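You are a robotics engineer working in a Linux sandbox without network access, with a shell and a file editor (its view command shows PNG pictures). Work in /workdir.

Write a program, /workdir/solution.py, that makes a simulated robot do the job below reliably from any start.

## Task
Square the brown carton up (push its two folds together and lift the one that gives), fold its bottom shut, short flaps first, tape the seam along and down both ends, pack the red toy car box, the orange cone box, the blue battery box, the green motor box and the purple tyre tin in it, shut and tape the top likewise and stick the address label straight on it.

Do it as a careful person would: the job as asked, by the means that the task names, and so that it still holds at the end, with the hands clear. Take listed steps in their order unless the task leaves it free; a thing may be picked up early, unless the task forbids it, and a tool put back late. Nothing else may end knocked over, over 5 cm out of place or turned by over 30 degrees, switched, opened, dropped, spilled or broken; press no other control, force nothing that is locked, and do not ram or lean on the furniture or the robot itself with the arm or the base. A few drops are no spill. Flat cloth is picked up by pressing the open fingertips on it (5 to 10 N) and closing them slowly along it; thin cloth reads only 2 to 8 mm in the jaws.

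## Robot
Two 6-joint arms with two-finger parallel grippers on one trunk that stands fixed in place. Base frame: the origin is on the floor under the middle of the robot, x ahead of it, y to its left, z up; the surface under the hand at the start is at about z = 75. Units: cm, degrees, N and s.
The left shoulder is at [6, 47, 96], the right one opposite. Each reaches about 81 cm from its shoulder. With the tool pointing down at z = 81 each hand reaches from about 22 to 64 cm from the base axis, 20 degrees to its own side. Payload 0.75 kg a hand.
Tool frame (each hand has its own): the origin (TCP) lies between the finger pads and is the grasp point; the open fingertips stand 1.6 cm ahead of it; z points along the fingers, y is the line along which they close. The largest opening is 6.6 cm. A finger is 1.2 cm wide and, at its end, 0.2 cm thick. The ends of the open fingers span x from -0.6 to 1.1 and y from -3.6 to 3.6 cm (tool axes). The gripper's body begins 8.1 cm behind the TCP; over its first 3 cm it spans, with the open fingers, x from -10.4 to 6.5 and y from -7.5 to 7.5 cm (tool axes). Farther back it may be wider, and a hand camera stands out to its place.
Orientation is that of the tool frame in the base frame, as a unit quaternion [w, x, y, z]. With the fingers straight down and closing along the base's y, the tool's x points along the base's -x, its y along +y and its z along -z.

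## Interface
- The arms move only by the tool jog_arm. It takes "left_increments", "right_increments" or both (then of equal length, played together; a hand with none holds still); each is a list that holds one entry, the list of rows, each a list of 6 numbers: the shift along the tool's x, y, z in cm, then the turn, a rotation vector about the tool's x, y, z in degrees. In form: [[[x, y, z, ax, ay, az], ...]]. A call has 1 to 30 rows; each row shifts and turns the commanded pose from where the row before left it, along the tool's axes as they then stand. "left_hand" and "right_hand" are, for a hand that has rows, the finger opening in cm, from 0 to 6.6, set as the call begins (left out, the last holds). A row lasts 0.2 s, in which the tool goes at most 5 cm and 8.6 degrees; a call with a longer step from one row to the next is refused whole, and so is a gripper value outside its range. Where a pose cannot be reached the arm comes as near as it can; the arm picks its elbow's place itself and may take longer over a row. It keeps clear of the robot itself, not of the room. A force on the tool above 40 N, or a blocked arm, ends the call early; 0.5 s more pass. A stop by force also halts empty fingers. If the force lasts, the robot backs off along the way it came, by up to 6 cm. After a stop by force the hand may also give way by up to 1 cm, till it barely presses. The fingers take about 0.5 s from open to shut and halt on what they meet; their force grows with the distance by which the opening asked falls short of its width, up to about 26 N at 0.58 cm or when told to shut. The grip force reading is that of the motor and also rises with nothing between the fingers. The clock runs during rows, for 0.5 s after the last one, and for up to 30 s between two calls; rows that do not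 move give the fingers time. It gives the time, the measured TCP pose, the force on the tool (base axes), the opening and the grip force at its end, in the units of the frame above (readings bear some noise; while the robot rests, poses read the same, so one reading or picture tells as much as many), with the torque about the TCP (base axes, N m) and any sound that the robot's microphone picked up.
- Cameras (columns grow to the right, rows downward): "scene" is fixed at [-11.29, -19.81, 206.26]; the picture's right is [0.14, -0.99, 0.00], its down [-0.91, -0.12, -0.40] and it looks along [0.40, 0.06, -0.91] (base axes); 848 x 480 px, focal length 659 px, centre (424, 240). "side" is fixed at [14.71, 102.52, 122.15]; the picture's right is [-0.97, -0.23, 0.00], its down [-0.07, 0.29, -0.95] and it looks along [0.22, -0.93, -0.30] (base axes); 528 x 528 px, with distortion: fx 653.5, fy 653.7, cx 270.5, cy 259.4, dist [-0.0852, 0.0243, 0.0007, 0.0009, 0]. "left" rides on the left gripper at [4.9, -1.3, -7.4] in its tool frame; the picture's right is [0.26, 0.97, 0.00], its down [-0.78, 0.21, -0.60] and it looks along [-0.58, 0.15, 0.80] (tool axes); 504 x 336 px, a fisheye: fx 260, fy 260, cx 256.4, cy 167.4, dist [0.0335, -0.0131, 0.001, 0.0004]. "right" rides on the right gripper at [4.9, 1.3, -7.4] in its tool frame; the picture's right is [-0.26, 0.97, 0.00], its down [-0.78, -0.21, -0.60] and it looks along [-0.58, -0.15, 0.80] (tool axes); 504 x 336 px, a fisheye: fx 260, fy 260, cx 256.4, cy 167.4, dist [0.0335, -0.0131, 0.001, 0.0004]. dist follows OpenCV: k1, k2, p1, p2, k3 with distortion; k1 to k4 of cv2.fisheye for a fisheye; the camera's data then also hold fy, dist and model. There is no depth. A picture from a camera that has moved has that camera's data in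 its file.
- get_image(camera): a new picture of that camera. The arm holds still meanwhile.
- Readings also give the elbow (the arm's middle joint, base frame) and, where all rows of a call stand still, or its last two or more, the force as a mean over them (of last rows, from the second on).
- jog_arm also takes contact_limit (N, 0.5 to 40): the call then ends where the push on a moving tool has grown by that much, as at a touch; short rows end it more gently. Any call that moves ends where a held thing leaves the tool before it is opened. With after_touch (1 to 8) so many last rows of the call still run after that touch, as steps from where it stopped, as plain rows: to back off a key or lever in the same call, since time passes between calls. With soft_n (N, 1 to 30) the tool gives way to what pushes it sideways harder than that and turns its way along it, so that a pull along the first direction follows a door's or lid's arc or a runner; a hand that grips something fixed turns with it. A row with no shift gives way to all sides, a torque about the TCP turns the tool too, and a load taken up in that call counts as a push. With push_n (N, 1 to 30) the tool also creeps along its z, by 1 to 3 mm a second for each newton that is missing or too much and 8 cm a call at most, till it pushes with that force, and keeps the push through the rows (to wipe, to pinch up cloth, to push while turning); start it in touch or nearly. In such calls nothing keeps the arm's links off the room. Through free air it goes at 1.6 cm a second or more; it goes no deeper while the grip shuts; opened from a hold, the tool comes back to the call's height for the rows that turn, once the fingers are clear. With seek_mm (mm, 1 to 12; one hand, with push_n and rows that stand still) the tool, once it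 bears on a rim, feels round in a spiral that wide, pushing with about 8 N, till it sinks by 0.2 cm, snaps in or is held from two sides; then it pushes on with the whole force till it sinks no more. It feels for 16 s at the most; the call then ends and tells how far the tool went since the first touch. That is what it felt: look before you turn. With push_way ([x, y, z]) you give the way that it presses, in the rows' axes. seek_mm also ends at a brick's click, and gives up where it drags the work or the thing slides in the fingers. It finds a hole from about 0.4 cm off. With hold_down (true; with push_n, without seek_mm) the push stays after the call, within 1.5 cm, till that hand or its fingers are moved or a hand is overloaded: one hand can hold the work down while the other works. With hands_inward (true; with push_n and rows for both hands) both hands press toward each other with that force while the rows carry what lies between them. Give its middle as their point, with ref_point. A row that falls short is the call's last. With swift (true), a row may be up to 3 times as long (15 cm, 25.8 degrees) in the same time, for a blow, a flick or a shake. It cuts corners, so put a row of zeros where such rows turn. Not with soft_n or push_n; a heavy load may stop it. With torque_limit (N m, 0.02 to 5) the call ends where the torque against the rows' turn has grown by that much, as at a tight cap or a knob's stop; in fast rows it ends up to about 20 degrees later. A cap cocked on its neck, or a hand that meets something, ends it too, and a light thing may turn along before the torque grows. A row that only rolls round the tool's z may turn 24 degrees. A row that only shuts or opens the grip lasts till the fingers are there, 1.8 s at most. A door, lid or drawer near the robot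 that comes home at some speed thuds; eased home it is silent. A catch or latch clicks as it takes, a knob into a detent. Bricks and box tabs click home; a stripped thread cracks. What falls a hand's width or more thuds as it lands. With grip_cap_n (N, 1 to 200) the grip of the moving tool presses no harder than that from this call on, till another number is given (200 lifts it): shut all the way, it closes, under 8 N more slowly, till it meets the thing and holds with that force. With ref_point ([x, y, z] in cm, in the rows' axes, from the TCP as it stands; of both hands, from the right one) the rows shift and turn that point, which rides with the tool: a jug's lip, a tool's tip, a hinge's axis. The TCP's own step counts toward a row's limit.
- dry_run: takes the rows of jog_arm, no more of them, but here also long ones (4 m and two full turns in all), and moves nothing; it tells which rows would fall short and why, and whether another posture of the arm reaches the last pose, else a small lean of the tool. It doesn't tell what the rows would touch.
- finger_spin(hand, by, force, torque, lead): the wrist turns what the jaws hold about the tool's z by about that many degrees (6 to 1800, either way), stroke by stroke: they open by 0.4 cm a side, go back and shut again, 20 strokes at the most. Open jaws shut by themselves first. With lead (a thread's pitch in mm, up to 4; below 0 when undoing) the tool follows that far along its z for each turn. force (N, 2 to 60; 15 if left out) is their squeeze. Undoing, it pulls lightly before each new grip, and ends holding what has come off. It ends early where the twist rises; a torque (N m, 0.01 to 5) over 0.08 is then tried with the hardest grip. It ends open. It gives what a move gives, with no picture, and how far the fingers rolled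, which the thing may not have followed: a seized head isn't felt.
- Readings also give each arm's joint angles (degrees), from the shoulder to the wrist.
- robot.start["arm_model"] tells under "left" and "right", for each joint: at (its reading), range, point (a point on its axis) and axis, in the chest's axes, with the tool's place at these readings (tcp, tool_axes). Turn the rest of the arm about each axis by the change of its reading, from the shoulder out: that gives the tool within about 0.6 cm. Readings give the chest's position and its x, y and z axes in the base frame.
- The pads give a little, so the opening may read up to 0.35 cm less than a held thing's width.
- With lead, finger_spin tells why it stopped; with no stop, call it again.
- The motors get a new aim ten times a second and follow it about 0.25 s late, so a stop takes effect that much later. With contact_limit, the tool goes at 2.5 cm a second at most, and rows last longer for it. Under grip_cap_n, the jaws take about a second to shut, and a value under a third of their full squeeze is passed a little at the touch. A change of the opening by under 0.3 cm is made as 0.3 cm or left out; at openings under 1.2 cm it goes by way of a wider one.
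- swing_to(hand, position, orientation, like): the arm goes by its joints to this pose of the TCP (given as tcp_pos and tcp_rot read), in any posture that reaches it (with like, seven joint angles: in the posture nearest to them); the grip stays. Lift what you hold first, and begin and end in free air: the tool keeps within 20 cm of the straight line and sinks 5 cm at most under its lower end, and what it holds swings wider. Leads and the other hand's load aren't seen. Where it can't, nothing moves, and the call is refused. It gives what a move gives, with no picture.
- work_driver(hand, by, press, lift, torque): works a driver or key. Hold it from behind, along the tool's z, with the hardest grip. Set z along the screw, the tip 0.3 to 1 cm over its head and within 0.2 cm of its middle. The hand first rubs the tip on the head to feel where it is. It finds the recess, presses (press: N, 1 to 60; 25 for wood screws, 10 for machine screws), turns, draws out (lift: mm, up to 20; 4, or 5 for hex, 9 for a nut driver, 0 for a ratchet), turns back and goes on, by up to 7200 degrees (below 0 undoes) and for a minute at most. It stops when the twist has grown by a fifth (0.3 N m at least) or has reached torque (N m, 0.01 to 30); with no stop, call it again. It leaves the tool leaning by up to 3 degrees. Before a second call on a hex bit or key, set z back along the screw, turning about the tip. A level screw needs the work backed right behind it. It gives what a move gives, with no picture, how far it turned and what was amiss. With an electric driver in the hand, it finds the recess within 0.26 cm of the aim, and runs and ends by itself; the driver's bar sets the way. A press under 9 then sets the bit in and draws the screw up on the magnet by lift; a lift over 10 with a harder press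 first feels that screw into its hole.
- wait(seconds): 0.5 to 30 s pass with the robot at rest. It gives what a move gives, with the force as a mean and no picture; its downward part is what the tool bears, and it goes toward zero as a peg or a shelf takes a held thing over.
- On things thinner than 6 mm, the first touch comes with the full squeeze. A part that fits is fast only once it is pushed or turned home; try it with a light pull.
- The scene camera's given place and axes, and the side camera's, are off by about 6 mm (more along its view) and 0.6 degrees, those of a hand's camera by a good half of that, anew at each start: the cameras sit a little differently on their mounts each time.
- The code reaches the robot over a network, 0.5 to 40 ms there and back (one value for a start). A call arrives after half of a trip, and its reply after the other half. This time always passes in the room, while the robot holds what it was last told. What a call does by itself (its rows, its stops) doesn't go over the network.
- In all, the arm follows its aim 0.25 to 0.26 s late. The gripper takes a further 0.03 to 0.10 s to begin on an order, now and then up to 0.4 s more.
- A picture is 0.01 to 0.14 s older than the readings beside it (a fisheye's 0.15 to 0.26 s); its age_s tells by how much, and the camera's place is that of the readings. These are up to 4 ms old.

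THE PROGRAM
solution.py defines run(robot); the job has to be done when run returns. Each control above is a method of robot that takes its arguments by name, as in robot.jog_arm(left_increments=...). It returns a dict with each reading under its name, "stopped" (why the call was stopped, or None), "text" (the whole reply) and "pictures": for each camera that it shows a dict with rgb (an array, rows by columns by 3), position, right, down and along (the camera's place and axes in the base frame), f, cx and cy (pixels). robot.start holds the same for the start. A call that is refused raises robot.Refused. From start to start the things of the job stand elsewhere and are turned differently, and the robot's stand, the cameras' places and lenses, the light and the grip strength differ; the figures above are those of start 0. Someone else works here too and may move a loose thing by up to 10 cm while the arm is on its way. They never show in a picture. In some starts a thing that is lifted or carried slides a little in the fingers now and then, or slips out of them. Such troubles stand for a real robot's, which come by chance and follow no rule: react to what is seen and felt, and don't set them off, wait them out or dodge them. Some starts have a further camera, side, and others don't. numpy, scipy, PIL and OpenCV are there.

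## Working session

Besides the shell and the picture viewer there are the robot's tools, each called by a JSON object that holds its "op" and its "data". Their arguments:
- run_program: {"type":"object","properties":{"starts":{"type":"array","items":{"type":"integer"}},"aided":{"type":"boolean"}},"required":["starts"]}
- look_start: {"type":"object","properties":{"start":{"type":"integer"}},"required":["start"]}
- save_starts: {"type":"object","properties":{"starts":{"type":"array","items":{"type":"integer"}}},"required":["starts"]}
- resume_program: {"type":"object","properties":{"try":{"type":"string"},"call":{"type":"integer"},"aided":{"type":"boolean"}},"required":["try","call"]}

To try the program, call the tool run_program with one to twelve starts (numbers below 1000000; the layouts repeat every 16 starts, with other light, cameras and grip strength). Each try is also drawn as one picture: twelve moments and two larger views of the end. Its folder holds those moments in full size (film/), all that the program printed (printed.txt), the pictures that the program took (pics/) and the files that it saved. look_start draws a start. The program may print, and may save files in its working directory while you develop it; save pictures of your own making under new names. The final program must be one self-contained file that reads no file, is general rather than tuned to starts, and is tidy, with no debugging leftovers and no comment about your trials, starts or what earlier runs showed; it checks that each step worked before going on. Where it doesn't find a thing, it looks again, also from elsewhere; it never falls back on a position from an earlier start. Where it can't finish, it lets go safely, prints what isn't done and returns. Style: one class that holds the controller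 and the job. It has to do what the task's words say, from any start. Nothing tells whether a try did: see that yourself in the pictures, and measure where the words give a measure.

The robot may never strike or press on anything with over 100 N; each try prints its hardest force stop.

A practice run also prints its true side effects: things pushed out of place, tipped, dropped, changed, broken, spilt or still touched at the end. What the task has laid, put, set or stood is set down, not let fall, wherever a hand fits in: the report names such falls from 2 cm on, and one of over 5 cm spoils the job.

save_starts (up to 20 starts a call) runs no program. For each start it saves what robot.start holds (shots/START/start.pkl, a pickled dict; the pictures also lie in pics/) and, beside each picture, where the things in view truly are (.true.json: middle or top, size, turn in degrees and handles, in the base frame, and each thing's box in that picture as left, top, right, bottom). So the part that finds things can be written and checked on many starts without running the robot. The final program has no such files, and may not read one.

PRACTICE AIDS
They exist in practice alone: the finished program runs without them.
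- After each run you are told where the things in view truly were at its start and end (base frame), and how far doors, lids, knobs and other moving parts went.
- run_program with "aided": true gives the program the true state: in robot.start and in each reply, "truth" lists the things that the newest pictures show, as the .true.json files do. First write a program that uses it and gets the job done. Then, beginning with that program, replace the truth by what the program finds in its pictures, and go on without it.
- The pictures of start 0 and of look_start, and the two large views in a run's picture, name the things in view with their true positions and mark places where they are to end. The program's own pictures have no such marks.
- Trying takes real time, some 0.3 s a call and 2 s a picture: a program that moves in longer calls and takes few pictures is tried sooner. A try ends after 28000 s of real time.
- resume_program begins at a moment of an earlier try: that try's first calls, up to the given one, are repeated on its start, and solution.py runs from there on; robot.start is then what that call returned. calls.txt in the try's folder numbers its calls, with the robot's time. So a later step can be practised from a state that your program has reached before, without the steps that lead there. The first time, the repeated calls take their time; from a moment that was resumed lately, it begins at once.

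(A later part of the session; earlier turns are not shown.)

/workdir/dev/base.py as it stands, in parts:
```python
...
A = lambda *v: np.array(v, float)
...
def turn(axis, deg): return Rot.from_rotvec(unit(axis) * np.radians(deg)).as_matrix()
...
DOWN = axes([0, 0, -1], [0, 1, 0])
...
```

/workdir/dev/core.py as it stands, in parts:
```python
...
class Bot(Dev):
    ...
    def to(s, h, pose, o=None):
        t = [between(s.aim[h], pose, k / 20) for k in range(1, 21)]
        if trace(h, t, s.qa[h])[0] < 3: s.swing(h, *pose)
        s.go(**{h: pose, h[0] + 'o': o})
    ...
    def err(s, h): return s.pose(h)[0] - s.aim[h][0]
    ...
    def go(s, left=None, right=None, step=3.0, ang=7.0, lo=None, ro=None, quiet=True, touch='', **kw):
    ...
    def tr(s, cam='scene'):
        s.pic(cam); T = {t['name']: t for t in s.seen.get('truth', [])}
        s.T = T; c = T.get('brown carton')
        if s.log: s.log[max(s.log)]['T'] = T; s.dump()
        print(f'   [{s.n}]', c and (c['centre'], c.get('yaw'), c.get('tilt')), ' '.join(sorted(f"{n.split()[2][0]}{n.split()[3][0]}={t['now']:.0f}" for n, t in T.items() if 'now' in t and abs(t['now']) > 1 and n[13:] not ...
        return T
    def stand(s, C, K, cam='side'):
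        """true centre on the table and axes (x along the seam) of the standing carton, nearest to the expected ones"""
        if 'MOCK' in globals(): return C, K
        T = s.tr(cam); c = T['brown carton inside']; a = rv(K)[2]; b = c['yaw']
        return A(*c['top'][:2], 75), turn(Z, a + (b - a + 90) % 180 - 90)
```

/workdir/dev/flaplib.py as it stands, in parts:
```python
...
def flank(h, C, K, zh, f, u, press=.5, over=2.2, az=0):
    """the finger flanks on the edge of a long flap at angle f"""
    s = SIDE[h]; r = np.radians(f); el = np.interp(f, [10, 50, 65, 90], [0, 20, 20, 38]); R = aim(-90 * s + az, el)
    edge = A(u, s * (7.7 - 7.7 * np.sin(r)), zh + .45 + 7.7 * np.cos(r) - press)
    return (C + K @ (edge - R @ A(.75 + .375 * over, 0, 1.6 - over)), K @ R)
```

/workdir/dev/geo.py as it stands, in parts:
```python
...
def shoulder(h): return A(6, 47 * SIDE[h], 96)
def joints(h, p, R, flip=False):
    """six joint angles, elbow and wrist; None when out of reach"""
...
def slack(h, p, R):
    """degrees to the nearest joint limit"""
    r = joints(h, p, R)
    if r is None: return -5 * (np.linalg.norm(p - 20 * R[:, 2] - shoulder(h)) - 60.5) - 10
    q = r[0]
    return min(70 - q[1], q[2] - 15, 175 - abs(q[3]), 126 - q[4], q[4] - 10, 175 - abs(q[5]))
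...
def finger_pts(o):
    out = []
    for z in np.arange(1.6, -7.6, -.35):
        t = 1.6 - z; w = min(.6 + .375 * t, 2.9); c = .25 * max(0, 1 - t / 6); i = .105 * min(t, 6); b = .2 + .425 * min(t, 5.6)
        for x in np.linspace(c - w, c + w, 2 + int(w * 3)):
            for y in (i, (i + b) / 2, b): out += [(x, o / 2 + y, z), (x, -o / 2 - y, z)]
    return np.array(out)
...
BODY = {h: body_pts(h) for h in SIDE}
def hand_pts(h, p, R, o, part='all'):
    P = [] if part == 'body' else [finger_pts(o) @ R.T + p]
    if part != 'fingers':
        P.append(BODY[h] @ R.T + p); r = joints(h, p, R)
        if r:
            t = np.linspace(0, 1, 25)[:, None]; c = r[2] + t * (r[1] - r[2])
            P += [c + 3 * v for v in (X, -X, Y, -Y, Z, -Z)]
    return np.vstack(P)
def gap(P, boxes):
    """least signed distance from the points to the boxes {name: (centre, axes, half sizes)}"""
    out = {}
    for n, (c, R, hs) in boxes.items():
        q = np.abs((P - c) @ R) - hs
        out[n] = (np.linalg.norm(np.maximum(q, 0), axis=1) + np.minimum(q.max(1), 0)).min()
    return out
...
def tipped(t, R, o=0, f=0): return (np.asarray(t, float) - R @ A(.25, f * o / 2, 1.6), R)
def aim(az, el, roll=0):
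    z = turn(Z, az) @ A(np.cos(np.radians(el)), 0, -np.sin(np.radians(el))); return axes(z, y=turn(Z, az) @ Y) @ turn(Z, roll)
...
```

View /workdir/v/a.png

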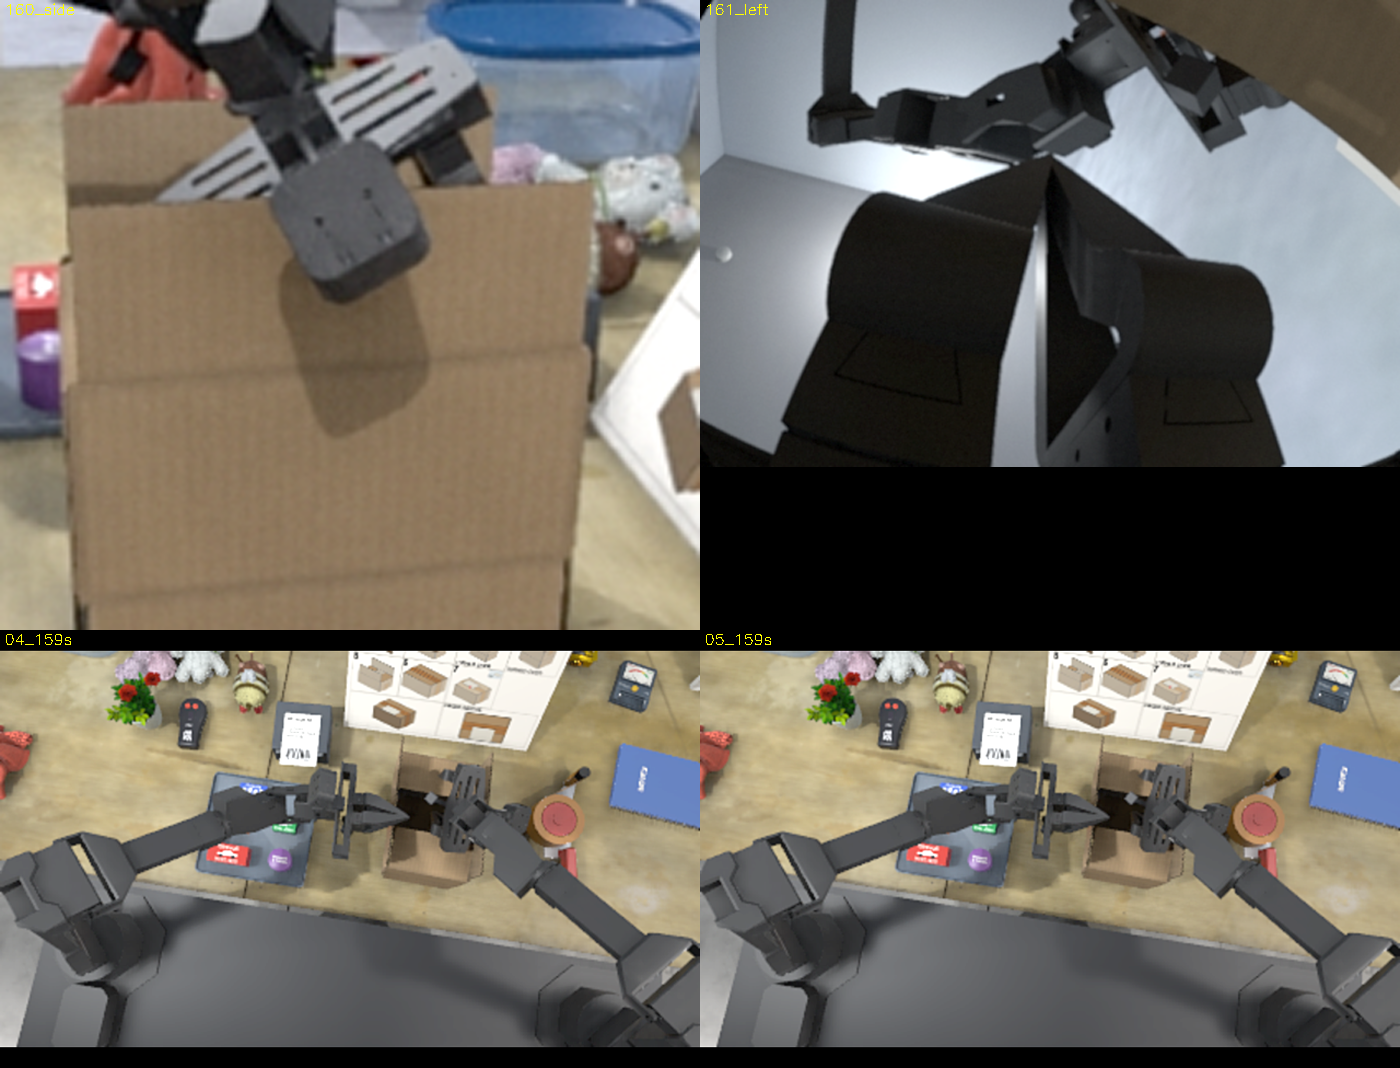

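```bash
cd /workdir; mkdir -p s; cat > s/hold.py <<'E'
exec(open('dev/base.py').read()); exec(open('dev/geo.py').read())
from scipy.optimize import differential_evolution
import sys
def cloud(o):
    return np.vstack([finger_pts(o)[::3], finger_pts(o)[:12], BODY['right']])
CL = {o: cloud(o) for o in (0, 1, 2, 3, 4, 5, 6)}
OUT = float(sys.argv[1]) if len(sys.argv) > 1 else 0
def measures(P):
    u, v, z = P.T; m = {}
    for n, s in (('far', 1), ('near', -1)):
        a = 11.17 - s * u; r = np.hypot(a, z); k = (r < 7.3) & (np.abs(v) < 7.2) & (a > 0)
        if not k.any(): m[n] = 0; m[n + 'r'] = 0; continue
        th = np.degrees(np.arctan2(a, z) + .175 / r); i = np.argmax(np.where(k, th, 0)); m[n] = th[i]; m[n + 'r'] = r[i]
    k = np.abs(u) < 11.2
    a = 7.67 - v; r = np.hypot(a, z - .4); th = np.degrees(np.arctan2(a, z - .4) - .175 / r); kk = k & (r < 7.9)
    m['left'] = th[kk].min() if kk.any() else 90
    d = A(-np.sin(np.radians(OUT)), np.cos(np.radians(OUT))); q = np.c_[v + 7.67, z - .4]; t = np.clip(q @ d, 0, 7.7)
    m['right'] = np.sqrt(((q - t[:, None] * d) ** 2).sum(1) + np.maximum(np.abs(u) - 11, 0) ** 2).min() - .175
    m['wall'] = np.sqrt((np.abs(u) - 11.17) ** 2 + np.maximum(z, 0) ** 2 + np.maximum(np.abs(v) - 7.7, 0) ** 2).min() - .175
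    m['low'] = z.min()
    return m
def place(x):
    az, el, roll, o, u, v, z = x; R = aim(az, el, roll); p = A(u, v, z) - R @ A(.25, 0, 1.6)
    return CL[int(round(o))] @ R.T + p
def cost(x):
    P = place(x); m = measures(P); hi = measures(P + .9 * Z)
    s = [(hi['far'] - 87) / 8 + 1, (hi['near'] - 87) / 8 + 1, (m['left'] - 48) / 9, m['right'] - .4, m['wall'] - .4, 6.5 - hi['farr'] + .6, 6.5 - hi['nearr'] + .6, hi['farr'] - 3, hi['nearr'] - 3]
    return -min(s) - .02 * np.minimum(s, 2).sum()
for lo, hi in ((-100, -20), (20, 100), (-170, -100), (100, 170)):
    r = differential_evolution(cost, [(-30, 45), (15, 70), (lo, hi), (0, 6), (3, 9), (-7, 3), (-2.5, 3)], seed=1, maxiter=60, popsize=12, polish=False, tol=1e-3)
    print(round(-r.fun, 2), r.x.round(1), {k: round(float(v), 1) for k, v in measures(place(r.x)).items()}, flush=True)
E
(python3 s/hold.py 0 > s/h0.txt &  python3 s/hold.py 40 > s/h40.txt; wait); cat s/h0.txt s/h40.txt
```

```text
-0.15 [ 42.3  17.9 -31.1   0.5   6.6  -7.   -2.5] {'far': 120.2, 'farr': 5.4, 'near': 95.5, 'nearr': 5.4, 'left': 90.0, 'right': -0.0, 'wall': 3.8, 'low': -6.3}
-0.23 [32.1 15.9 36.4  5.6  6.  -3.4 -0.8] {'far': 126.0, 'farr': 5.5, 'near': 119.0, 'nearr': 6.3, 'left': 90.0, 'right': -0.1, 'wall': 3.4, 'low': -4.9}
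-0.15 [  33.8   19.5 -166.7    4.4    5.5   -5.5   -2.1] {'far': 123.5, 'farr': 5.8, 'near': 104.1, 'nearr': 6.1, 'left': 90.0, 'right': -0.0, 'wall': 2.4, 'low': -8.8}
-0.22 [  0.5  22.6 123.1   3.4   6.8  -6.9  -0.1] {'far': 110.2, 'farr': 5.3, 'near': 129.8, 'nearr': 5.2, 'left': 90.0, 'right': -0.1, 'wall': 2.4, 'low': -4.0}
1.3 [ 23.3  19.8 -39.4   3.4   6.7   1.3  -0.5] {'far': 111.3, 'farr': 5.5, 'near': 130.5, 'nearr': 5.3, 'left': 57.0, 'right': 1.4, 'wall': 1.9, 'low': -4.0}
-0.06 [27.9 25.  47.3  0.7  6.3 -0.6 -0.3] {'far': 103.6, 'farr': 5.3, 'near': 97.4, 'nearr': 7.1, 'left': 72.8, 'right': 0.1, 'wall': 3.9, 'low': -3.2}
-0.25 [  44.6   26.6 -167.9    1.8    6.1   -0.4   -1.8] {'far': 120.9, 'farr': 5.3, 'near': 115.1, 'nearr': 5.8, 'left': 89.6, 'right': -0.2, 'wall': 2.3, 'low': -6.7}
0.05 [ 20.6  23.2 134.2   1.5   7.3  -1.2  -0.9] {'far': 116.6, 'farr': 4.9, 'near': 128.4, 'nearr': 5.9, 'left': 73.1, 'right': 0.1, 'wall': 2.4, 'low': -4.8}
```

```bash
cd /workdir; cat > s/lib.py <<'E'
exec(open('/workdir/dev/base.py').read()); exec(open('/workdir/dev/geo.py').read())
from scipy.spatial import cKDTree
def standing(C, K, zh, fl):
    """boxes of a standing carton; fl: angles far, near, left, right"""
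    B = {}
    for n, d, half, L, w, hz in (('far', X, 11.175, 7.5, 7.6, zh), ('near', -X, 11.175, 7.5, 7.6, zh), ('left', Y, 7.675, 11, 7.7, zh + .4), ('right', -Y, 7.675, 11, 7.7, zh + .4)):
        t = np.cross(Z, d); B[n + 'W'] = (d * half + Z * hz / 2, np.column_stack([d, t, Z]), A(.175, L, hz / 2))
        a = np.radians(fl.get(n, 0)); e = Z * np.cos(a) - d * np.sin(a)
        B[n] = (d * half + Z * hz + e * w / 2, np.column_stack([np.cross(t, e), t, e]), A(.175, L - .3, w / 2))
    return {n: (C + K @ c, K @ R, h) for n, (c, R, h) in B.items()}
def show(name, h, pose, o, B, other=None):
    P = hand_pts(h, *pose, o); g = gap(P, B); r = joints(h, *pose)
    s = ' '.join(f'{n}={v:.1f}' for n, v in g.items() if v < 2)
    if other is not None: s += f' HANDS={cKDTree(other).query(P)[0].min():.1f}'
    print(name, h[0], 'slack', round(slack(h, *pose)), r and r[0].round().astype(int), r and round(float(np.linalg.norm(r[2] - shoulder(h))), 1), s); return P
E
cat > s/t1.py <<'E'
exec(open('s/lib.py').read())
for C in (A(40.6,-11.5,75), A(47,-14,75)):
  K=np.eye(3); zh=17.35
  for tilt, lean, v, u, z in ((12,0,-3.3,4.8,-1.2),(12,6,-3.6,4.8,-1.5), (18,6,-3.6,5,-.8)):
    R = K @ turn(X, lean) @ turn(Y, -tilt) @ turn(Z, -90) @ DOWN
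    H = tipped(C + K @ A(u, v, zh + z), R, 6.6, 1)
    P = show(f'hold {tilt}', 'right', H, 6.6, standing(C,K,zh,dict(far=100,near=90,left=50)))
    for az, el, v in ((-20,35,1),(-30,35,1),(-40,35,0)):
        show(f'   assist {az} {el}', 'left', tipped(C+A(-7.5,v,zh-.5), aim(az,el)), 0, standing(C,K,zh,dict(far=100,near=100)), P)
E
python3 s/t1.py
```

```text
hold 12 r slack 36 [ 45  22  88 -10  62 139] 47.6 far=-0.1 near=-0.0 left=0.8 rightW=2.0 right=0.6
   assist -20 35 l slack 29 [ 78  41  68 -60  53  89] 53.3 nearW=-0.0 near=-0.2 left=0.3 HANDS=3.0
   assist -30 35 l slack 31 [ 76  37  77 -63  41  87] 50.9 nearW=-0.0 near=-0.2 leftW=1.4 left=-0.0 HANDS=3.2
   assist -40 35 l slack 21 [ 74  35  80 -63  31  81] 49.9 nearW=-0.0 near=-0.2 leftW=1.3 left=-0.1 HANDS=2.8
hold 12 r slack 39 [ 43  19  93  -5  55 136] 45.9 far=-0.2 near=-0.2 left=1.1 rightW=1.2 right=-0.2
   assist -20 35 l slack 29 [ 78  41  68 -60  53  89] 53.3 nearW=-0.0 near=-0.2 left=0.3 HANDS=3.3
   assist -30 35 l slack 31 [ 76  37  77 -63  41  87] 50.9 nearW=-0.0 near=-0.2 leftW=1.4 left=-0.0 HANDS=3.6
   assist -40 35 l slack 21 [ 74  35  80 -63  31  81] 49.9 nearW=-0.0 near=-0.2 leftW=1.3 left=-0.1 HANDS=3.2
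hold 18 r slack 33 [ 45  17  96 -11  50 142] 44.6 far=0.0 near=-0.2 left=1.2 rightW=1.1 right=-0.2
   assist -20 35 l slack 29 [ 78  41  68 -60  53  89] 53.3 nearW=-0.0 near=-0.2 left=0.3 HANDS=2.5
   assist -30 35 l slack 31 [ 76  37  77 -63  41  87] 50.9 nearW=-0.0 near=-0.2 leftW=1.4 left=-0.0 HANDS=2.9
   assist -40 35 l slack 21 [ 74  35  80 -63  31  81] 49.9 nearW=-0.0 near=-0.2 leftW=1.3 left=-0.1 HANDS=2.6
hold 12 r slack 42 [ 38  28  78  -8  65 131] 50.6 far=-0.1 near=-0.0 left=0.8 rightW=2.0 right=0.6
   assist -20 35 l slack 19 [ 73  51  49 -54  53  76] 57.2 nearW=-0.0 near=-0.2 left=0.3 HANDS=3.0
   assist -30 35 l slack 24 [ 70  46  61 -55  41  73] 55.0 nearW=-0.0 near=-0.2 leftW=1.4 left=-0.0 HANDS=3.2
   assist -40 35 l slack 20 [ 68  44  64 -50  30  63] 54.3 nearW=-0.0 near=-0.2 leftW=1.3 left=-0.1 HANDS=2.8
hold 12 r slack 45 [ 35  25  83  -2  58 127] 49.1 far=-0.2 near=-0.2 left=1.1 rightW=1.2 right=-0.2
   assist -20 35 l slack 19 [ 73  51  49 -54  53  76] 57.2 nearW=-0.0 near=-0.2 left=0.3 HANDS=3.3
   assist -30 35 l slack 24 [ 70  46  61 -55  41  73] 55.0 nearW=-0.0 near=-0.2 leftW=1.4 left=-0.0 HANDS=3.6
   assist -40 35 l slack 20 [ 68  44  64 -50  30  63] 54.3 nearW=-0.0 near=-0.2 leftW=1.3 left=-0.1 HANDS=3.2
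hold 18 r slack 42 [ 37  23  88  -8  52 132] 47.6 far=0.0 near=-0.2 left=1.2 rightW=1.1 right=-0.2
   assist -20 35 l slack 19 [ 73  51  49 -54  53  76] 57.2 nearW=-0.0 near=-0.2 left=0.3 HANDS=2.5
   assist -30 35 l slack 24 [ 70  46  61 -55  41  73] 55.0 nearW=-0.0 near=-0.2 leftW=1.4 left=-0.0 HANDS=2.9
   assist -40 35 l slack 20 [ 68  44  64 -50  30  63] 54.3 nearW=-0.0 near=-0.2 leftW=1.3 left=-0.1 HANDS=2.6
```

```bash
cd /workdir; cat > dev/e25.py <<'E'
FROM='038'; CALL=118
def run(robot):
    d = Bot(robot); C, K = d.stand(A(40.6, -11.2, 75), np.eye(3)); zh = 17.35
    R = K @ turn(Y, -12) @ turn(Z, -90) @ DOWN
    H = lambda u, z, v=-3.2: tipped(C + K @ A(u, v, zh + z), R, 6.6, 1); B = lambda f, **k: flank('left', C, K, zh, f, -8, **k)
    S = lambda u, z: tipped(C + K @ A(u, -.5, zh + z), K @ aim(-20, 38))
    d.to('right', H(6.2, 14), 6.6); d.to('left', S(-12, 9), 0)
    d.go(left=S(-7.5, 4)); d.go(left=S(-7.2, -1.5), step=1, touch='l', quiet=False); d.tr('side')
    d.go(right=H(6, 5)); d.go(right=H(4.8, -2.6), step=.8, touch='r', quiet=False); d.tr('side')
    d.go(left=[S(-9, 1.5), S(-14, 4), S(-15, 9)], step=1.5); d.tr('side')
    d.to('left', tipped(C + K @ A(-13, 12, zh + 13), K @ aim(-50, 20))); d.to('left', B(0, press=-2), 0)
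    d.go(left=B(0, press=0), step=1, quiet=False)
    for f0, f1 in ((5, 25), (30, 50)):
        d.go(left=[B(f, over=np.interp(f, [10, 50], [2.5, 1.7])) for f in range(f0, f1 + 1, 5)], touch='l', quiet=False); T = d.tr('side')
        if 'MOCK' not in globals() and np.linalg.norm(d.err('left')) > 2.5: return
    d.go(right=[H(4, 5), H(3, 12)], quiet=False); d.tr('side')
    d.go(left=[B(f, over=np.interp(f, [50, 65, 90], [1.7, 1.7, -2.2]), press=np.interp(f, [70, 90], [.5, 1.5])) for f in range(55, 91, 5)], touch='l', quiet=False)
    C, K = d.stand(C, K); D = lambda f, **k: flank('right', C, K, zh, f, 2, **k)
    d.to('right', D(0, press=-4), 3); d.go(right=D(0, press=0), step=1, quiet=False)
    for f0, f1 in ((5, 45), (50, 90)):
        d.go(right=[D(f, over=np.interp(f, [10, 65, 90], [2.5, 2, -2.2]), press=np.interp(f, [70, 90], [.5, 1.2])) for f in range(f0, f1 + 1, 5)], touch='r', quiet=False); T = d.tr('side')
    d.go(right=D(30, press=-3), left=B(30, press=-3)); d.tr('side')
E
dev/b core turnlib flaplib e25; grep -E '^11[5-9] ' runs/038*/calls.txt; dev/mock 148.6 2>&1 | tail -8
```

```text
115 142.9 s jog_arm
116 147.5 s jog_arm
117 148.8 s jog_arm
118 149.7 s jog_arm
119 149.7 s get_image
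   swing left [  49.   22.  104.  124.   52. -138.]
   swing right [  13.   14.  111.   98.   79. -126.]
mock ok
```

```bash
cd /workdir; dev/mock 149.75 2>&1 | tail -8
```

```text
   swing left [  49.   22.  104.  124.   52. -138.]
   swing right [  13.   14.  111.   98.   79. -126.]
mock ok
```

{"op": "resume_program", "data": {"try": "038_start11", "call": 118, "aided": true}}

```text
start 11: the program ran to its end; ended at 177 s after 19 calls; force stops 1, the hardest at 49 N; side effects: parcel left bottom is still touched; parcel front bottom is still touched; parcel back bottom is still touched; picture: runs/041_start11/film.png
truly, at the start (base frame, cm): brown carton middle [41.1, -3.0, 75.2], turned -92.0 degrees; red toy car box middle [27.7, 29.3, 77.2], turned -90.0 degrees; brown carton inside top [36.6, -2.9, 82.8], turned -92.0 degrees; orange cone box middle [35.1, 29.7, 77.0], turned -90.0 degrees; blue battery box middle [42.0, 26.5, 77.2], turned -90.0 degrees; green motor box middle [36.1, 18.5, 76.9], turned -90.0 degrees; purple tyre tin middle [28.1, 18.1, 77.2], turned -90.0 degrees; address label middle [53.8, 17.8, 82.5], turned -86.0 degrees; grey order tray middle [34.5, 24.5, 75.6], turned -90.0 degrees; brown carton left bottom flap middle [32.7, 0.8, 75.8], turned to 0.0 degrees (shut 90.0, open 0.0); brown carton front bottom flap middle [32.2, -2.7, 75.2], turned to 0.0 degrees (shut 90.0, open 0.0); brown carton left wall middle [41.2, 0.5, 75.8], turned to 2.0 degrees (shut 90.0, open 0.0); label feeder middle [56.4, 18.0, 78.7], turned -86.0 degrees; remote control middle [56.2, 44.0, 76.3], turned -86.0 degrees; brown carton back bottom flap middle [31.8, -17.7, 76.1], turned to 0.0 degrees (shut 90.0, open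 0.0); brown carton left top flap middle [49.7, 0.2, 75.8], turned to 0.0 degrees (shut 90.0, open 0.0)
truly, at the end (base frame, cm): brown carton middle [36.0, -9.4, 87.6], turned -154.0 degrees; red toy car box middle [27.7, 29.3, 77.2], turned -90.0 degrees; brown carton inside top [39.4, -16.3, 92.1], turned -154.0 degrees; orange cone box middle [35.1, 29.8, 77.0], turned -90.0 degrees; blue battery box middle [42.0, 26.6, 77.2], turned -90.0 degrees; purple tyre tin middle [28.2, 18.1, 77.2], turned -90.0 degrees; address label middle [53.8, 17.8, 82.5], turned -86.0 degrees; brown carton left bottom flap middle [46.3, -12.9, 91.0], turned to 110.5 degrees (shut 90.0, open 0.0); brown carton front bottom flap middle [36.2, -9.8, 96.5], turned to 6.2 degrees (shut 90.0, open 0.0); brown carton left wall middle [49.5, -11.3, 87.6], turned to 90.0 degrees (shut 90.0, open 0.0); brown carton back wall middle [42.9, -23.2, 87.6], turned to 90.0 degrees (shut 90.0, open 0.0); brown carton back bottom flap middle [42.9, -23.2, 96.5], turned to 0.5 degrees (shut 90.0, open 0.0); brown carton right bottom flap middle [32.7, -19.6, 93.5], turned to 71.9 degrees (shut 90.0, open 0.0); brown carton left top flap middle [49.5, -11.3, 79.1], turned to -0.0 degrees (shut 90.0, open 0.0); brown carton front top flap middle [35.9, -9.2, 78.8], turned to -3.8 degrees (shut 90.0, open 0.0); brown carton right wall middle [29.4, -21.3, 87.6], turned to 90.0 degrees (shut 90.0, open 0.0)
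truly, parts that move: brown carton left bottom flap turns from 90 (shut) to 0 (open) degrees: 0 at the start, 0 to 110.5 on the way, 110.5 at the end; brown carton front bottom flap turns from 90 (shut) to 0 (open) degrees: 0 at the start, -2.4 to 6.7 on the way, 6.2 at the end; brown carton left wall turns from 90 (shut) to 0 (open) degrees: 2 at the start, 2 to 92.6 on the way, 90 at the end; brown carton back bottom flap turns from 90 (shut) to 0 (open) degrees: 0 at the start, -1.8 to 0.5 on the way, 0.5 at the end; brown carton left top flap turns from 90 (shut) to 0 (open) degrees: 0 at the start, 0 to 0 on the way, -0 at the end; brown carton right bottom flap turns from 90 (shut) to 0 (open) degrees: 57.8 at the start, 57.7 to 87.7 on the way, 71.9 at the end; brown carton back wall turns from 90 (shut) to 0 (open) degrees: 92.9 at the start, 87.4 to 92.9 on the way, 90 at the end; brown carton right wall turns from 90 (shut) to 0 (open) degrees: 87.1 at the start, 87.1 to 90 on the way, 90 at the end
   [119] ([40.2, -3.5, 87.6], -177.0, 90) fb=-1 lb=76 rb=58 rw=87 
#123 l p=[ 30.4 -12.9 102.6] e=[-1.9 -1.2 10.6] r=[-5 -3 -3] F=[-1  4 -1] o=0.0 j=[ 80  41  51 -53  63  78] 
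   STOP 123 stopped in row 2 (left hand): the force on the tool passed its limit at 49 
   [124] ([39.0, -8.0, 87.6], -158.0, 90) lb=76 rb=58 rw=87 
#126 r p=[ 42.2 -14.4  91.5] e=[0.3 0.1 0.8] r=[ 0 -1  0] F=[ 2  4 21] o=6.6 j=[ 46  23  88 -10  60 137] 
   [127] ([37.2, -8.2, 87.6], -157.0, 90) lb=106 rb=88 rw=87 
   [129] ([35.2, -8.5, 87.6], -155.0, 90) bb=-2 fb=-2 ft=1 lb=110 rb=74 
#133 l p=[ 32.   -4.4 102.3] e=[-0.1  0.1  0.2] r=[0 0 0] F=[ 1 -1  3] o=0.0 j=[  52   23  107  132   51 -145] 
#134 l p=[ 32.2  -7.9 101. ] e=[-0.1 -0.1  0.2] r=[-1  0  0] F=[-4  7  2] o=0.0 j=[  54   26   98  125   41 -137] 
   [135] ([35.3, -8.6, 87.6], -155.0, 90) bb=-2 fb=-1 lb=110 rb=74 
#136 l p=[ 33.4  -9.9 101. ] e=[1.  0.4 2.5] r=[-3 -1  1] F=[-4 20 11] o=0.0 j=[  56   27   89  100   29 -112] 
   [137] ([36.0, -9.4, 87.6], -154.0, 90) fb=6 ft=-4 lb=110 rb=72
```

```bash
cd /workdir; dev/m -r 041 3 500 film/1,2,3,4,5,6/200,50,700,400 side/1,2,3/100,60,500,420
```

```text
/workdir/runs/041_start11 9 (1246, 1500, 3)
```

View /workdir/v/a.png

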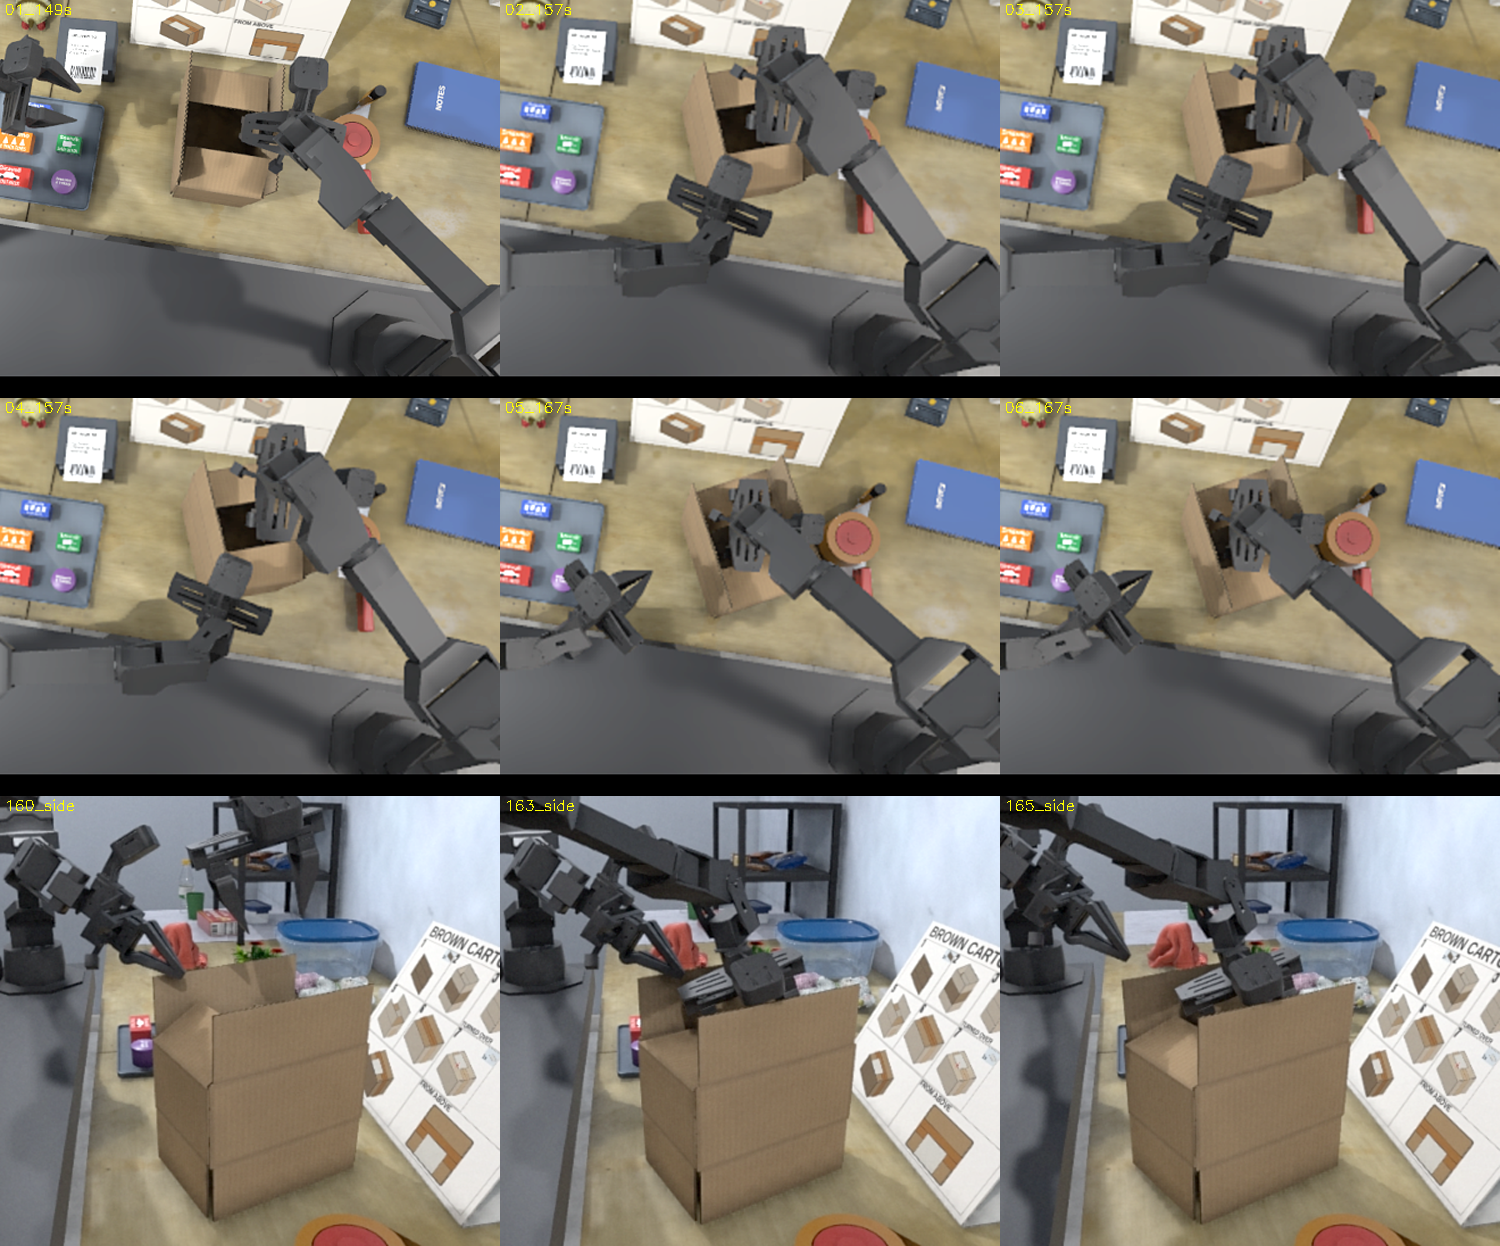

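```bash
cd /workdir; sed -i "s/d.to('left', S(-12, 9), 0)/d.to('left', S(-17, 15), 0); d.go(left=S(-13, 6))/" dev/e25.py; dev/b core turnlib flaplib e25; dev/mock 149.75 2>&1 | tail -8
```

```text
   swing left [  49.   22.  104.  124.   52. -138.]
   swing right [  13.   14.  111.   98.   79. -126.]
mock ok
```

{"op": "resume_program", "data": {"try": "038_start11", "call": 118, "aided": true}}

```text
start 11: the program ran to its end; ended at 194 s after 33 calls; force stops 1, the hardest at 40 N; side effects: none; picture: runs/042_start11/film.png
truly, at the start (base frame, cm): brown carton middle [41.1, -3.0, 75.2], turned -92.0 degrees; red toy car box middle [27.7, 29.3, 77.2], turned -90.0 degrees; brown carton inside top [36.6, -2.9, 82.8], turned -92.0 degrees; orange cone box middle [35.1, 29.7, 77.0], turned -90.0 degrees; blue battery box middle [42.0, 26.5, 77.2], turned -90.0 degrees; green motor box middle [36.1, 18.5, 76.9], turned -90.0 degrees; purple tyre tin middle [28.1, 18.1, 77.2], turned -90.0 degrees; address label middle [53.8, 17.8, 82.5], turned -86.0 degrees; grey order tray middle [34.5, 24.5, 75.6], turned -90.0 degrees; brown carton left bottom flap middle [32.7, 0.8, 75.8], turned to 0.0 degrees (shut 90.0, open 0.0); brown carton front bottom flap middle [32.2, -2.7, 75.2], turned to 0.0 degrees (shut 90.0, open 0.0); brown carton left wall middle [41.2, 0.5, 75.8], turned to 2.0 degrees (shut 90.0, open 0.0); label feeder middle [56.4, 18.0, 78.7], turned -86.0 degrees; remote control middle [56.2, 44.0, 76.3], turned -86.0 degrees; brown carton back bottom flap middle [31.8, -17.7, 76.1], turned to 0.0 degrees (shut 90.0, open 0.0); brown carton left top flap middle [49.7, 0.2, 75.8], turned to 0.0 degrees (shut 90.0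, open 0.0)
truly, at the end (base frame, cm): brown carton middle [39.9, -1.1, 87.6], turned -177.0 degrees; red toy car box middle [27.7, 29.3, 77.2], turned -90.0 degrees; brown carton inside top [40.2, -8.8, 92.1], turned -177.0 degrees; blue battery box middle [42.0, 26.6, 77.2], turned -90.0 degrees; green motor box middle [36.1, 18.6, 76.9], turned -90.0 degrees; purple tyre tin middle [28.2, 18.1, 77.2], turned -90.0 degrees; address label middle [53.8, 17.8, 82.5], turned -86.0 degrees; brown carton back bottom flap middle [40.3, -16.3, 96.5], turned to 2.9 degrees (shut 90.0, open 0.0); brown carton left bottom flap middle [47.5, -8.4, 92.8], turned to 81.9 degrees (shut 90.0, open 0.0); brown carton front bottom flap middle [39.9, -1.9, 96.4], turned to 11.3 degrees (shut 90.0, open 0.0); brown carton right bottom flap middle [32.5, -9.3, 93.6], turned to 70.3 degrees (shut 90.0, open 0.0); brown carton back wall middle [40.3, -16.5, 87.6], turned to 91.3 degrees (shut 90.0, open 0.0); brown carton left wall middle [51.3, -8.3, 87.6], turned to 88.7 degrees (shut 90.0, open 0.0); brown carton right wall middle [28.9, -9.4, 87.6], turned to 88.7 degrees (shut 90.0, open 0.0); brown carton back top flap middle [40.3, -16.6, 78.8], turned to -0.8 degrees (shut 90.0, open 0.0); brown carton left top flap middle [51.3, -8.3, 79.1], turned to 0.1 degrees (shut 90.0, open 0.0)
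truly, parts that move: brown carton left bottom flap turns from 90 (shut) to 0 (open) degrees: 0 at the start, 0 to 109.7 on the way, 81.9 at the end; brown carton front bottom flap turns from 90 (shut) to 0 (open) degrees: 0 at the start, -1.3 to 28.1 on the way, 11.3 at the end; brown carton left wall turns from 90 (shut) to 0 (open) degrees: 2 at the start, 2 to 89.4 on the way, 88.7 at the end; brown carton back bottom flap turns from 90 (shut) to 0 (open) degrees: 0 at the start, -1 to 15.2 on the way, 2.9 at the end; brown carton left top flap turns from 90 (shut) to 0 (open) degrees: 0 at the start, 0 to 0.1 on the way, 0.1 at the end; brown carton right bottom flap turns from 90 (shut) to 0 (open) degrees: 57.8 at the start, 57.8 to 116.4 on the way, 70.3 at the end; brown carton back wall turns from 90 (shut) to 0 (open) degrees: 92.9 at the start, 90.6 to 92.9 on the way, 91.3 at the end; brown carton right wall turns from 90 (shut) to 0 (open) degrees: 87.1 at the start, 87.1 to 89.4 on the way, 88.7 at the end
   [119] ([40.2, -3.5, 87.6], -177.0, 90) fb=-1 lb=76 rb=58 rw=87 
#124 l p=[ 31.8 -12.1  96. ] e=[-0.5 -0.5  3.9] r=[ 0 -4 -3] F=[-6 -8 28] o=0.0 j=[ 79  45  57 -56  59  80] 
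   [125] ([40.3, -3.9, 87.6], -178.0, 90) ft=-2 lb=76 rb=80 rw=87 
#127 r p=[ 42.4 -14.2  91.7] e=[0.5 0.3 1. ] r=[ 1 -1  0] F=[ 3  2 10] o=6.6 j=[ 45  23  87 -10  60 137] 
   [128] ([40.7, -3.7, 87.6], -179.0, 90) fb=1 lb=101 rb=116 rw=87 
   [130] ([40.7, -3.6, 87.6], -179.0, 90) fb=1 lb=108 rb=105 rw=87 
#134 l p=[ 32.3  -4.4 102.4] e=[0.2 0.  0.3] r=[0 0 0] F=[ 1 -1  3] o=0.0 j=[  52   23  107  132   51 -145] 
#135 l p=[ 32.3  -7.8 101.5] e=[-0.   0.1  0.8] r=[-1 -1  0] F=[-4  9  4] o=0.0 j=[  54   26   98  124   41 -137] 
   [136] ([40.6, -4.0, 87.6], -178.0, 90) bt=2 fb=9 lb=110 rb=104 rw=87 
#137 l p=[ 32.7 -10.3 100.9] e=[ 0.2 -0.   2.3] r=[-3 -1  0] F=[-4 11 10] o=0.0 j=[  56   27   88  100   30 -113] 
   [138] ([40.6, -4.3, 87.6], -178.0, 90) bt=4 fb=23 lb=110 rb=104 rw=87 
#139 r p=[ 40.1 -14.5 105.2] e=[0.  0.1 0. ] r=[0 0 0] F=[ 0 -1 -5] o=6.6 j=[ 47  16  70  -8  85 134] 
   [140] ([40.6, -4.4, 87.6], -178.0, 90) fb=22 lb=88 rb=91 rw=87 
#141 l p=[ 32.8  -9.1 100.2] e=[ 0.5 -0.6  6.6] r=[-7 -4  0] F=[ 0  3 22] o=0.0 j=[ 57  26  84  59  28 -76] 
   [142] ([40.5, -2.5, 87.5], -178.0, 89) fb=25 lb=88 rb=78 rw=87 
#145 r p=[ 43.1 -17.2 102.9] e=[ 0.  -0.   0.8] r=[1 0 0] F=[1 1 7] o=3.0 j=[  15   20  110   99   81 -131] 
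#146 r p=[ 43.5 -11.9 102.1] e=[ 0.7 -0.6  3.1] r=[ 3  0 -2] F=[ -4 -13  22] o=3.0 j=[  23   18  103   89   64 -119] 
   [147] ([40.5, -1.4, 87.2], -178.0, 89) bb=12 fb=23 lb=85 rb=80 rw=89 
#148 r p=[ 43.7 -10.9 101.8] e=[0.8 2.2 7.9] r=[22  1 -3] F=[-2 -3  4] o=3.0 j=[  24   19  102   88   61 -116] 
   STOP 148 stopped in row 5 (right hand): the force on the tool passed its limit at 40
   [149] ([40.5, -1.4, 87.2], -178.0, 89) bb=15 fb=22 lb=84 rb=81 rw=89 
   [151] ([39.9, -1.1, 87.6], -177.0, 90) bb=3 fb=11 lb=82 rb=70 rw=89
```

```bash
cd /workdir; dev/m -r 042 3 520 side/1,2,3,5,6,7/90,100,430,400
```

```text
/workdir/runs/042_start11 6 (918, 1560, 3)
```

View /workdir/v/a.png

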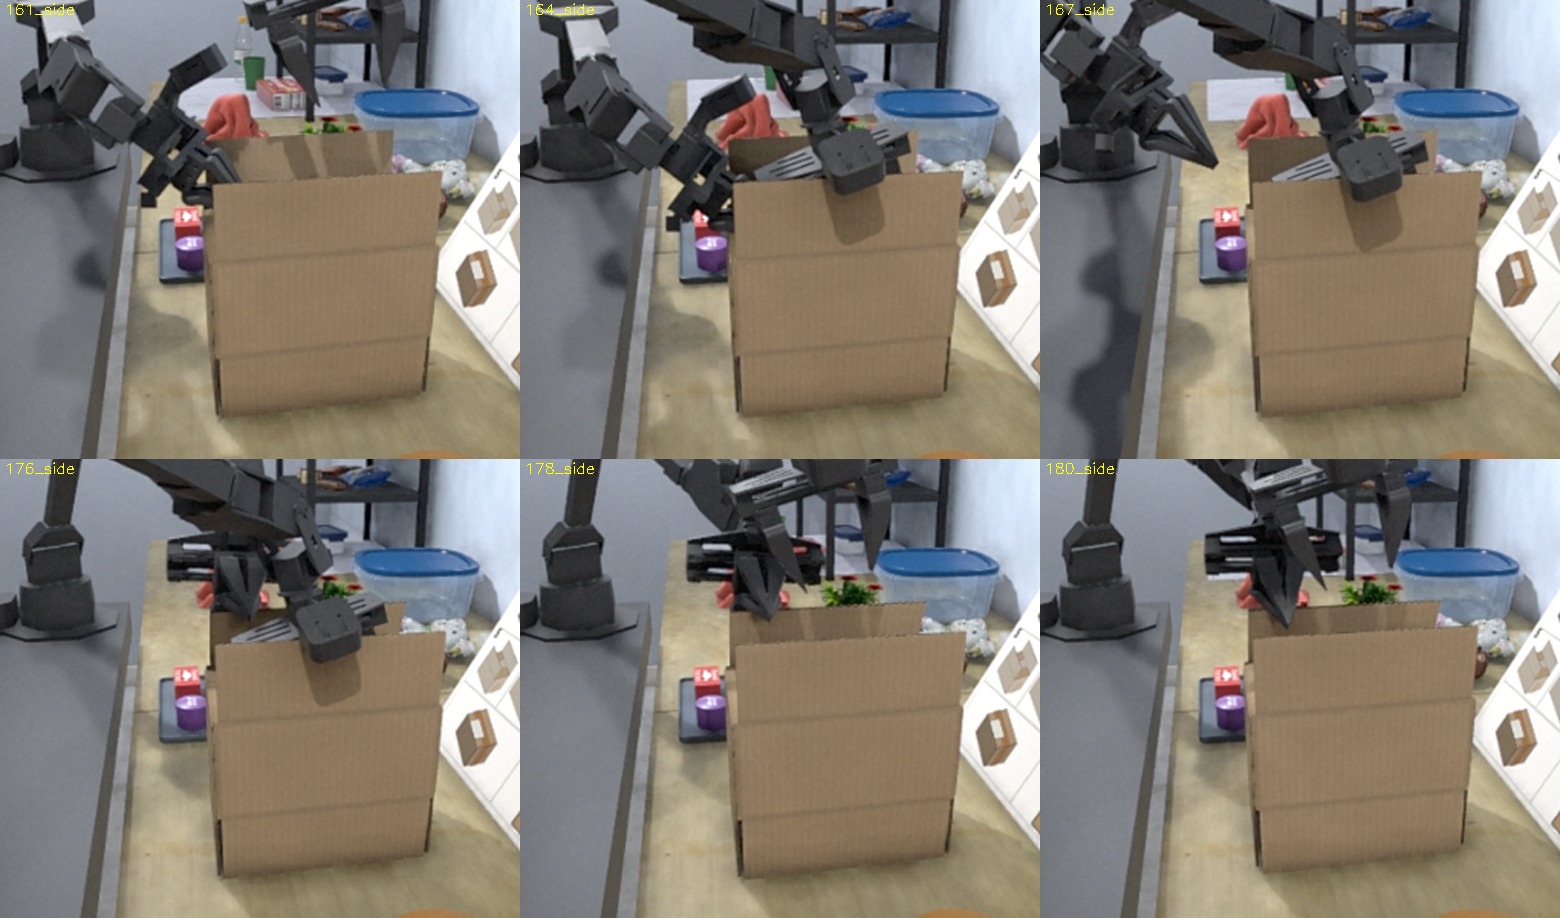

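```bash
cd /workdir; cat > dev/e26.py <<'E'
FROM='038'; CALL=118
def run(robot):
    d = Bot(robot); C, K = d.stand(A(40.6, -11.2, 75), np.eye(3)); zh = 17.35
    R = K @ turn(Y, -12) @ turn(Z, -90) @ DOWN
    H = lambda u, z, v=-3.2: tipped(C + K @ A(u, v, zh + z), R, 6.6, 1)
    B = lambda v, z, el=0, u=8: tipped(C + K @ A(u, v, zh + .45 + z), K @ aim(-75, el))
    S = lambda u, z: tipped(C + K @ A(u, 1, zh + z), K @ aim(-20, 42, -90))
    d.to('right', H(6.2, 14), 6.6); d.to('left', S(-17, 17), 0); d.go(left=S(-13, 6))
    d.go(left=S(-7.8, 4)); d.go(left=S(-7.5, -.8), step=1, touch='l', quiet=False); d.tr('side')
    d.go(right=H(6, 5)); d.go(right=H(4.8, -2.4), step=.8, touch='r', quiet=False); d.tr('side')
    d.go(left=[S(-9, 1.5), S(-14, 4), S(-17, 9)], step=1.5); d.tr('side')
    d.to('left', tipped(C + K @ A(-15, 16, zh + 14), K @ aim(-50, 20))); d.to('left', B(13, 12), 0)
    d.go(left=B(6, 11)); d.go(left=B(6, 7.6), step=1, touch='l', quiet=False)
    for w in (B(2.5, 6.8), B(.5, 4.8, 5)):
        d.go(left=w, step=.7, touch='l', quiet=False); T = d.tr('side')
    if 'MOCK' not in globals() and np.linalg.norm(d.err('left')) > 3: return
    d.go(right=[H(4, 5), H(2, 13)], step=2); d.tr('side')
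    d.go(left=[B(-.5, 2.5, 20), B(1.5, -1, 38)], step=.7, touch='l', quiet=False)
    C, K = d.stand(C, K); D = lambda v, z, el=0: tipped(C + K @ A(-3, -v, zh + .45 + z), K @ aim(75, el))
    d.to('right', D(6, 14), 0); d.go(right=D(6, 11)); d.go(right=D(6, 7.6), step=1, touch='r', quiet=False)
    for w in ([D(2.5, 6.8), D(.5, 4.8, 5)], [D(-.5, 2.5, 20), D(1.5, -.5, 38)]):
        d.go(right=w, step=.7, touch='r', quiet=False); T = d.tr('side')
    d.go(right=D(7, 9, 38), left=B(7, 9, 38)); d.tr('side')
E
dev/b core turnlib flaplib e26; dev/mock 149.75 2>&1 | tail -8
```

```text
   swing right [  19.   -3.  133.  113.   65. -135.]
mock ok
```

```bash
cd /workdir; sed -i "s/d.to('right', D(6, 14), 0)/d.to('right', up(H(2, 13, -12), 8)); d.to('right', D(12, 18), 0)/" dev/e26.py; dev/b core turnlib flaplib e26; dev/mock 149.75 2>&1 | tail -8
```

```text
mock ok
```

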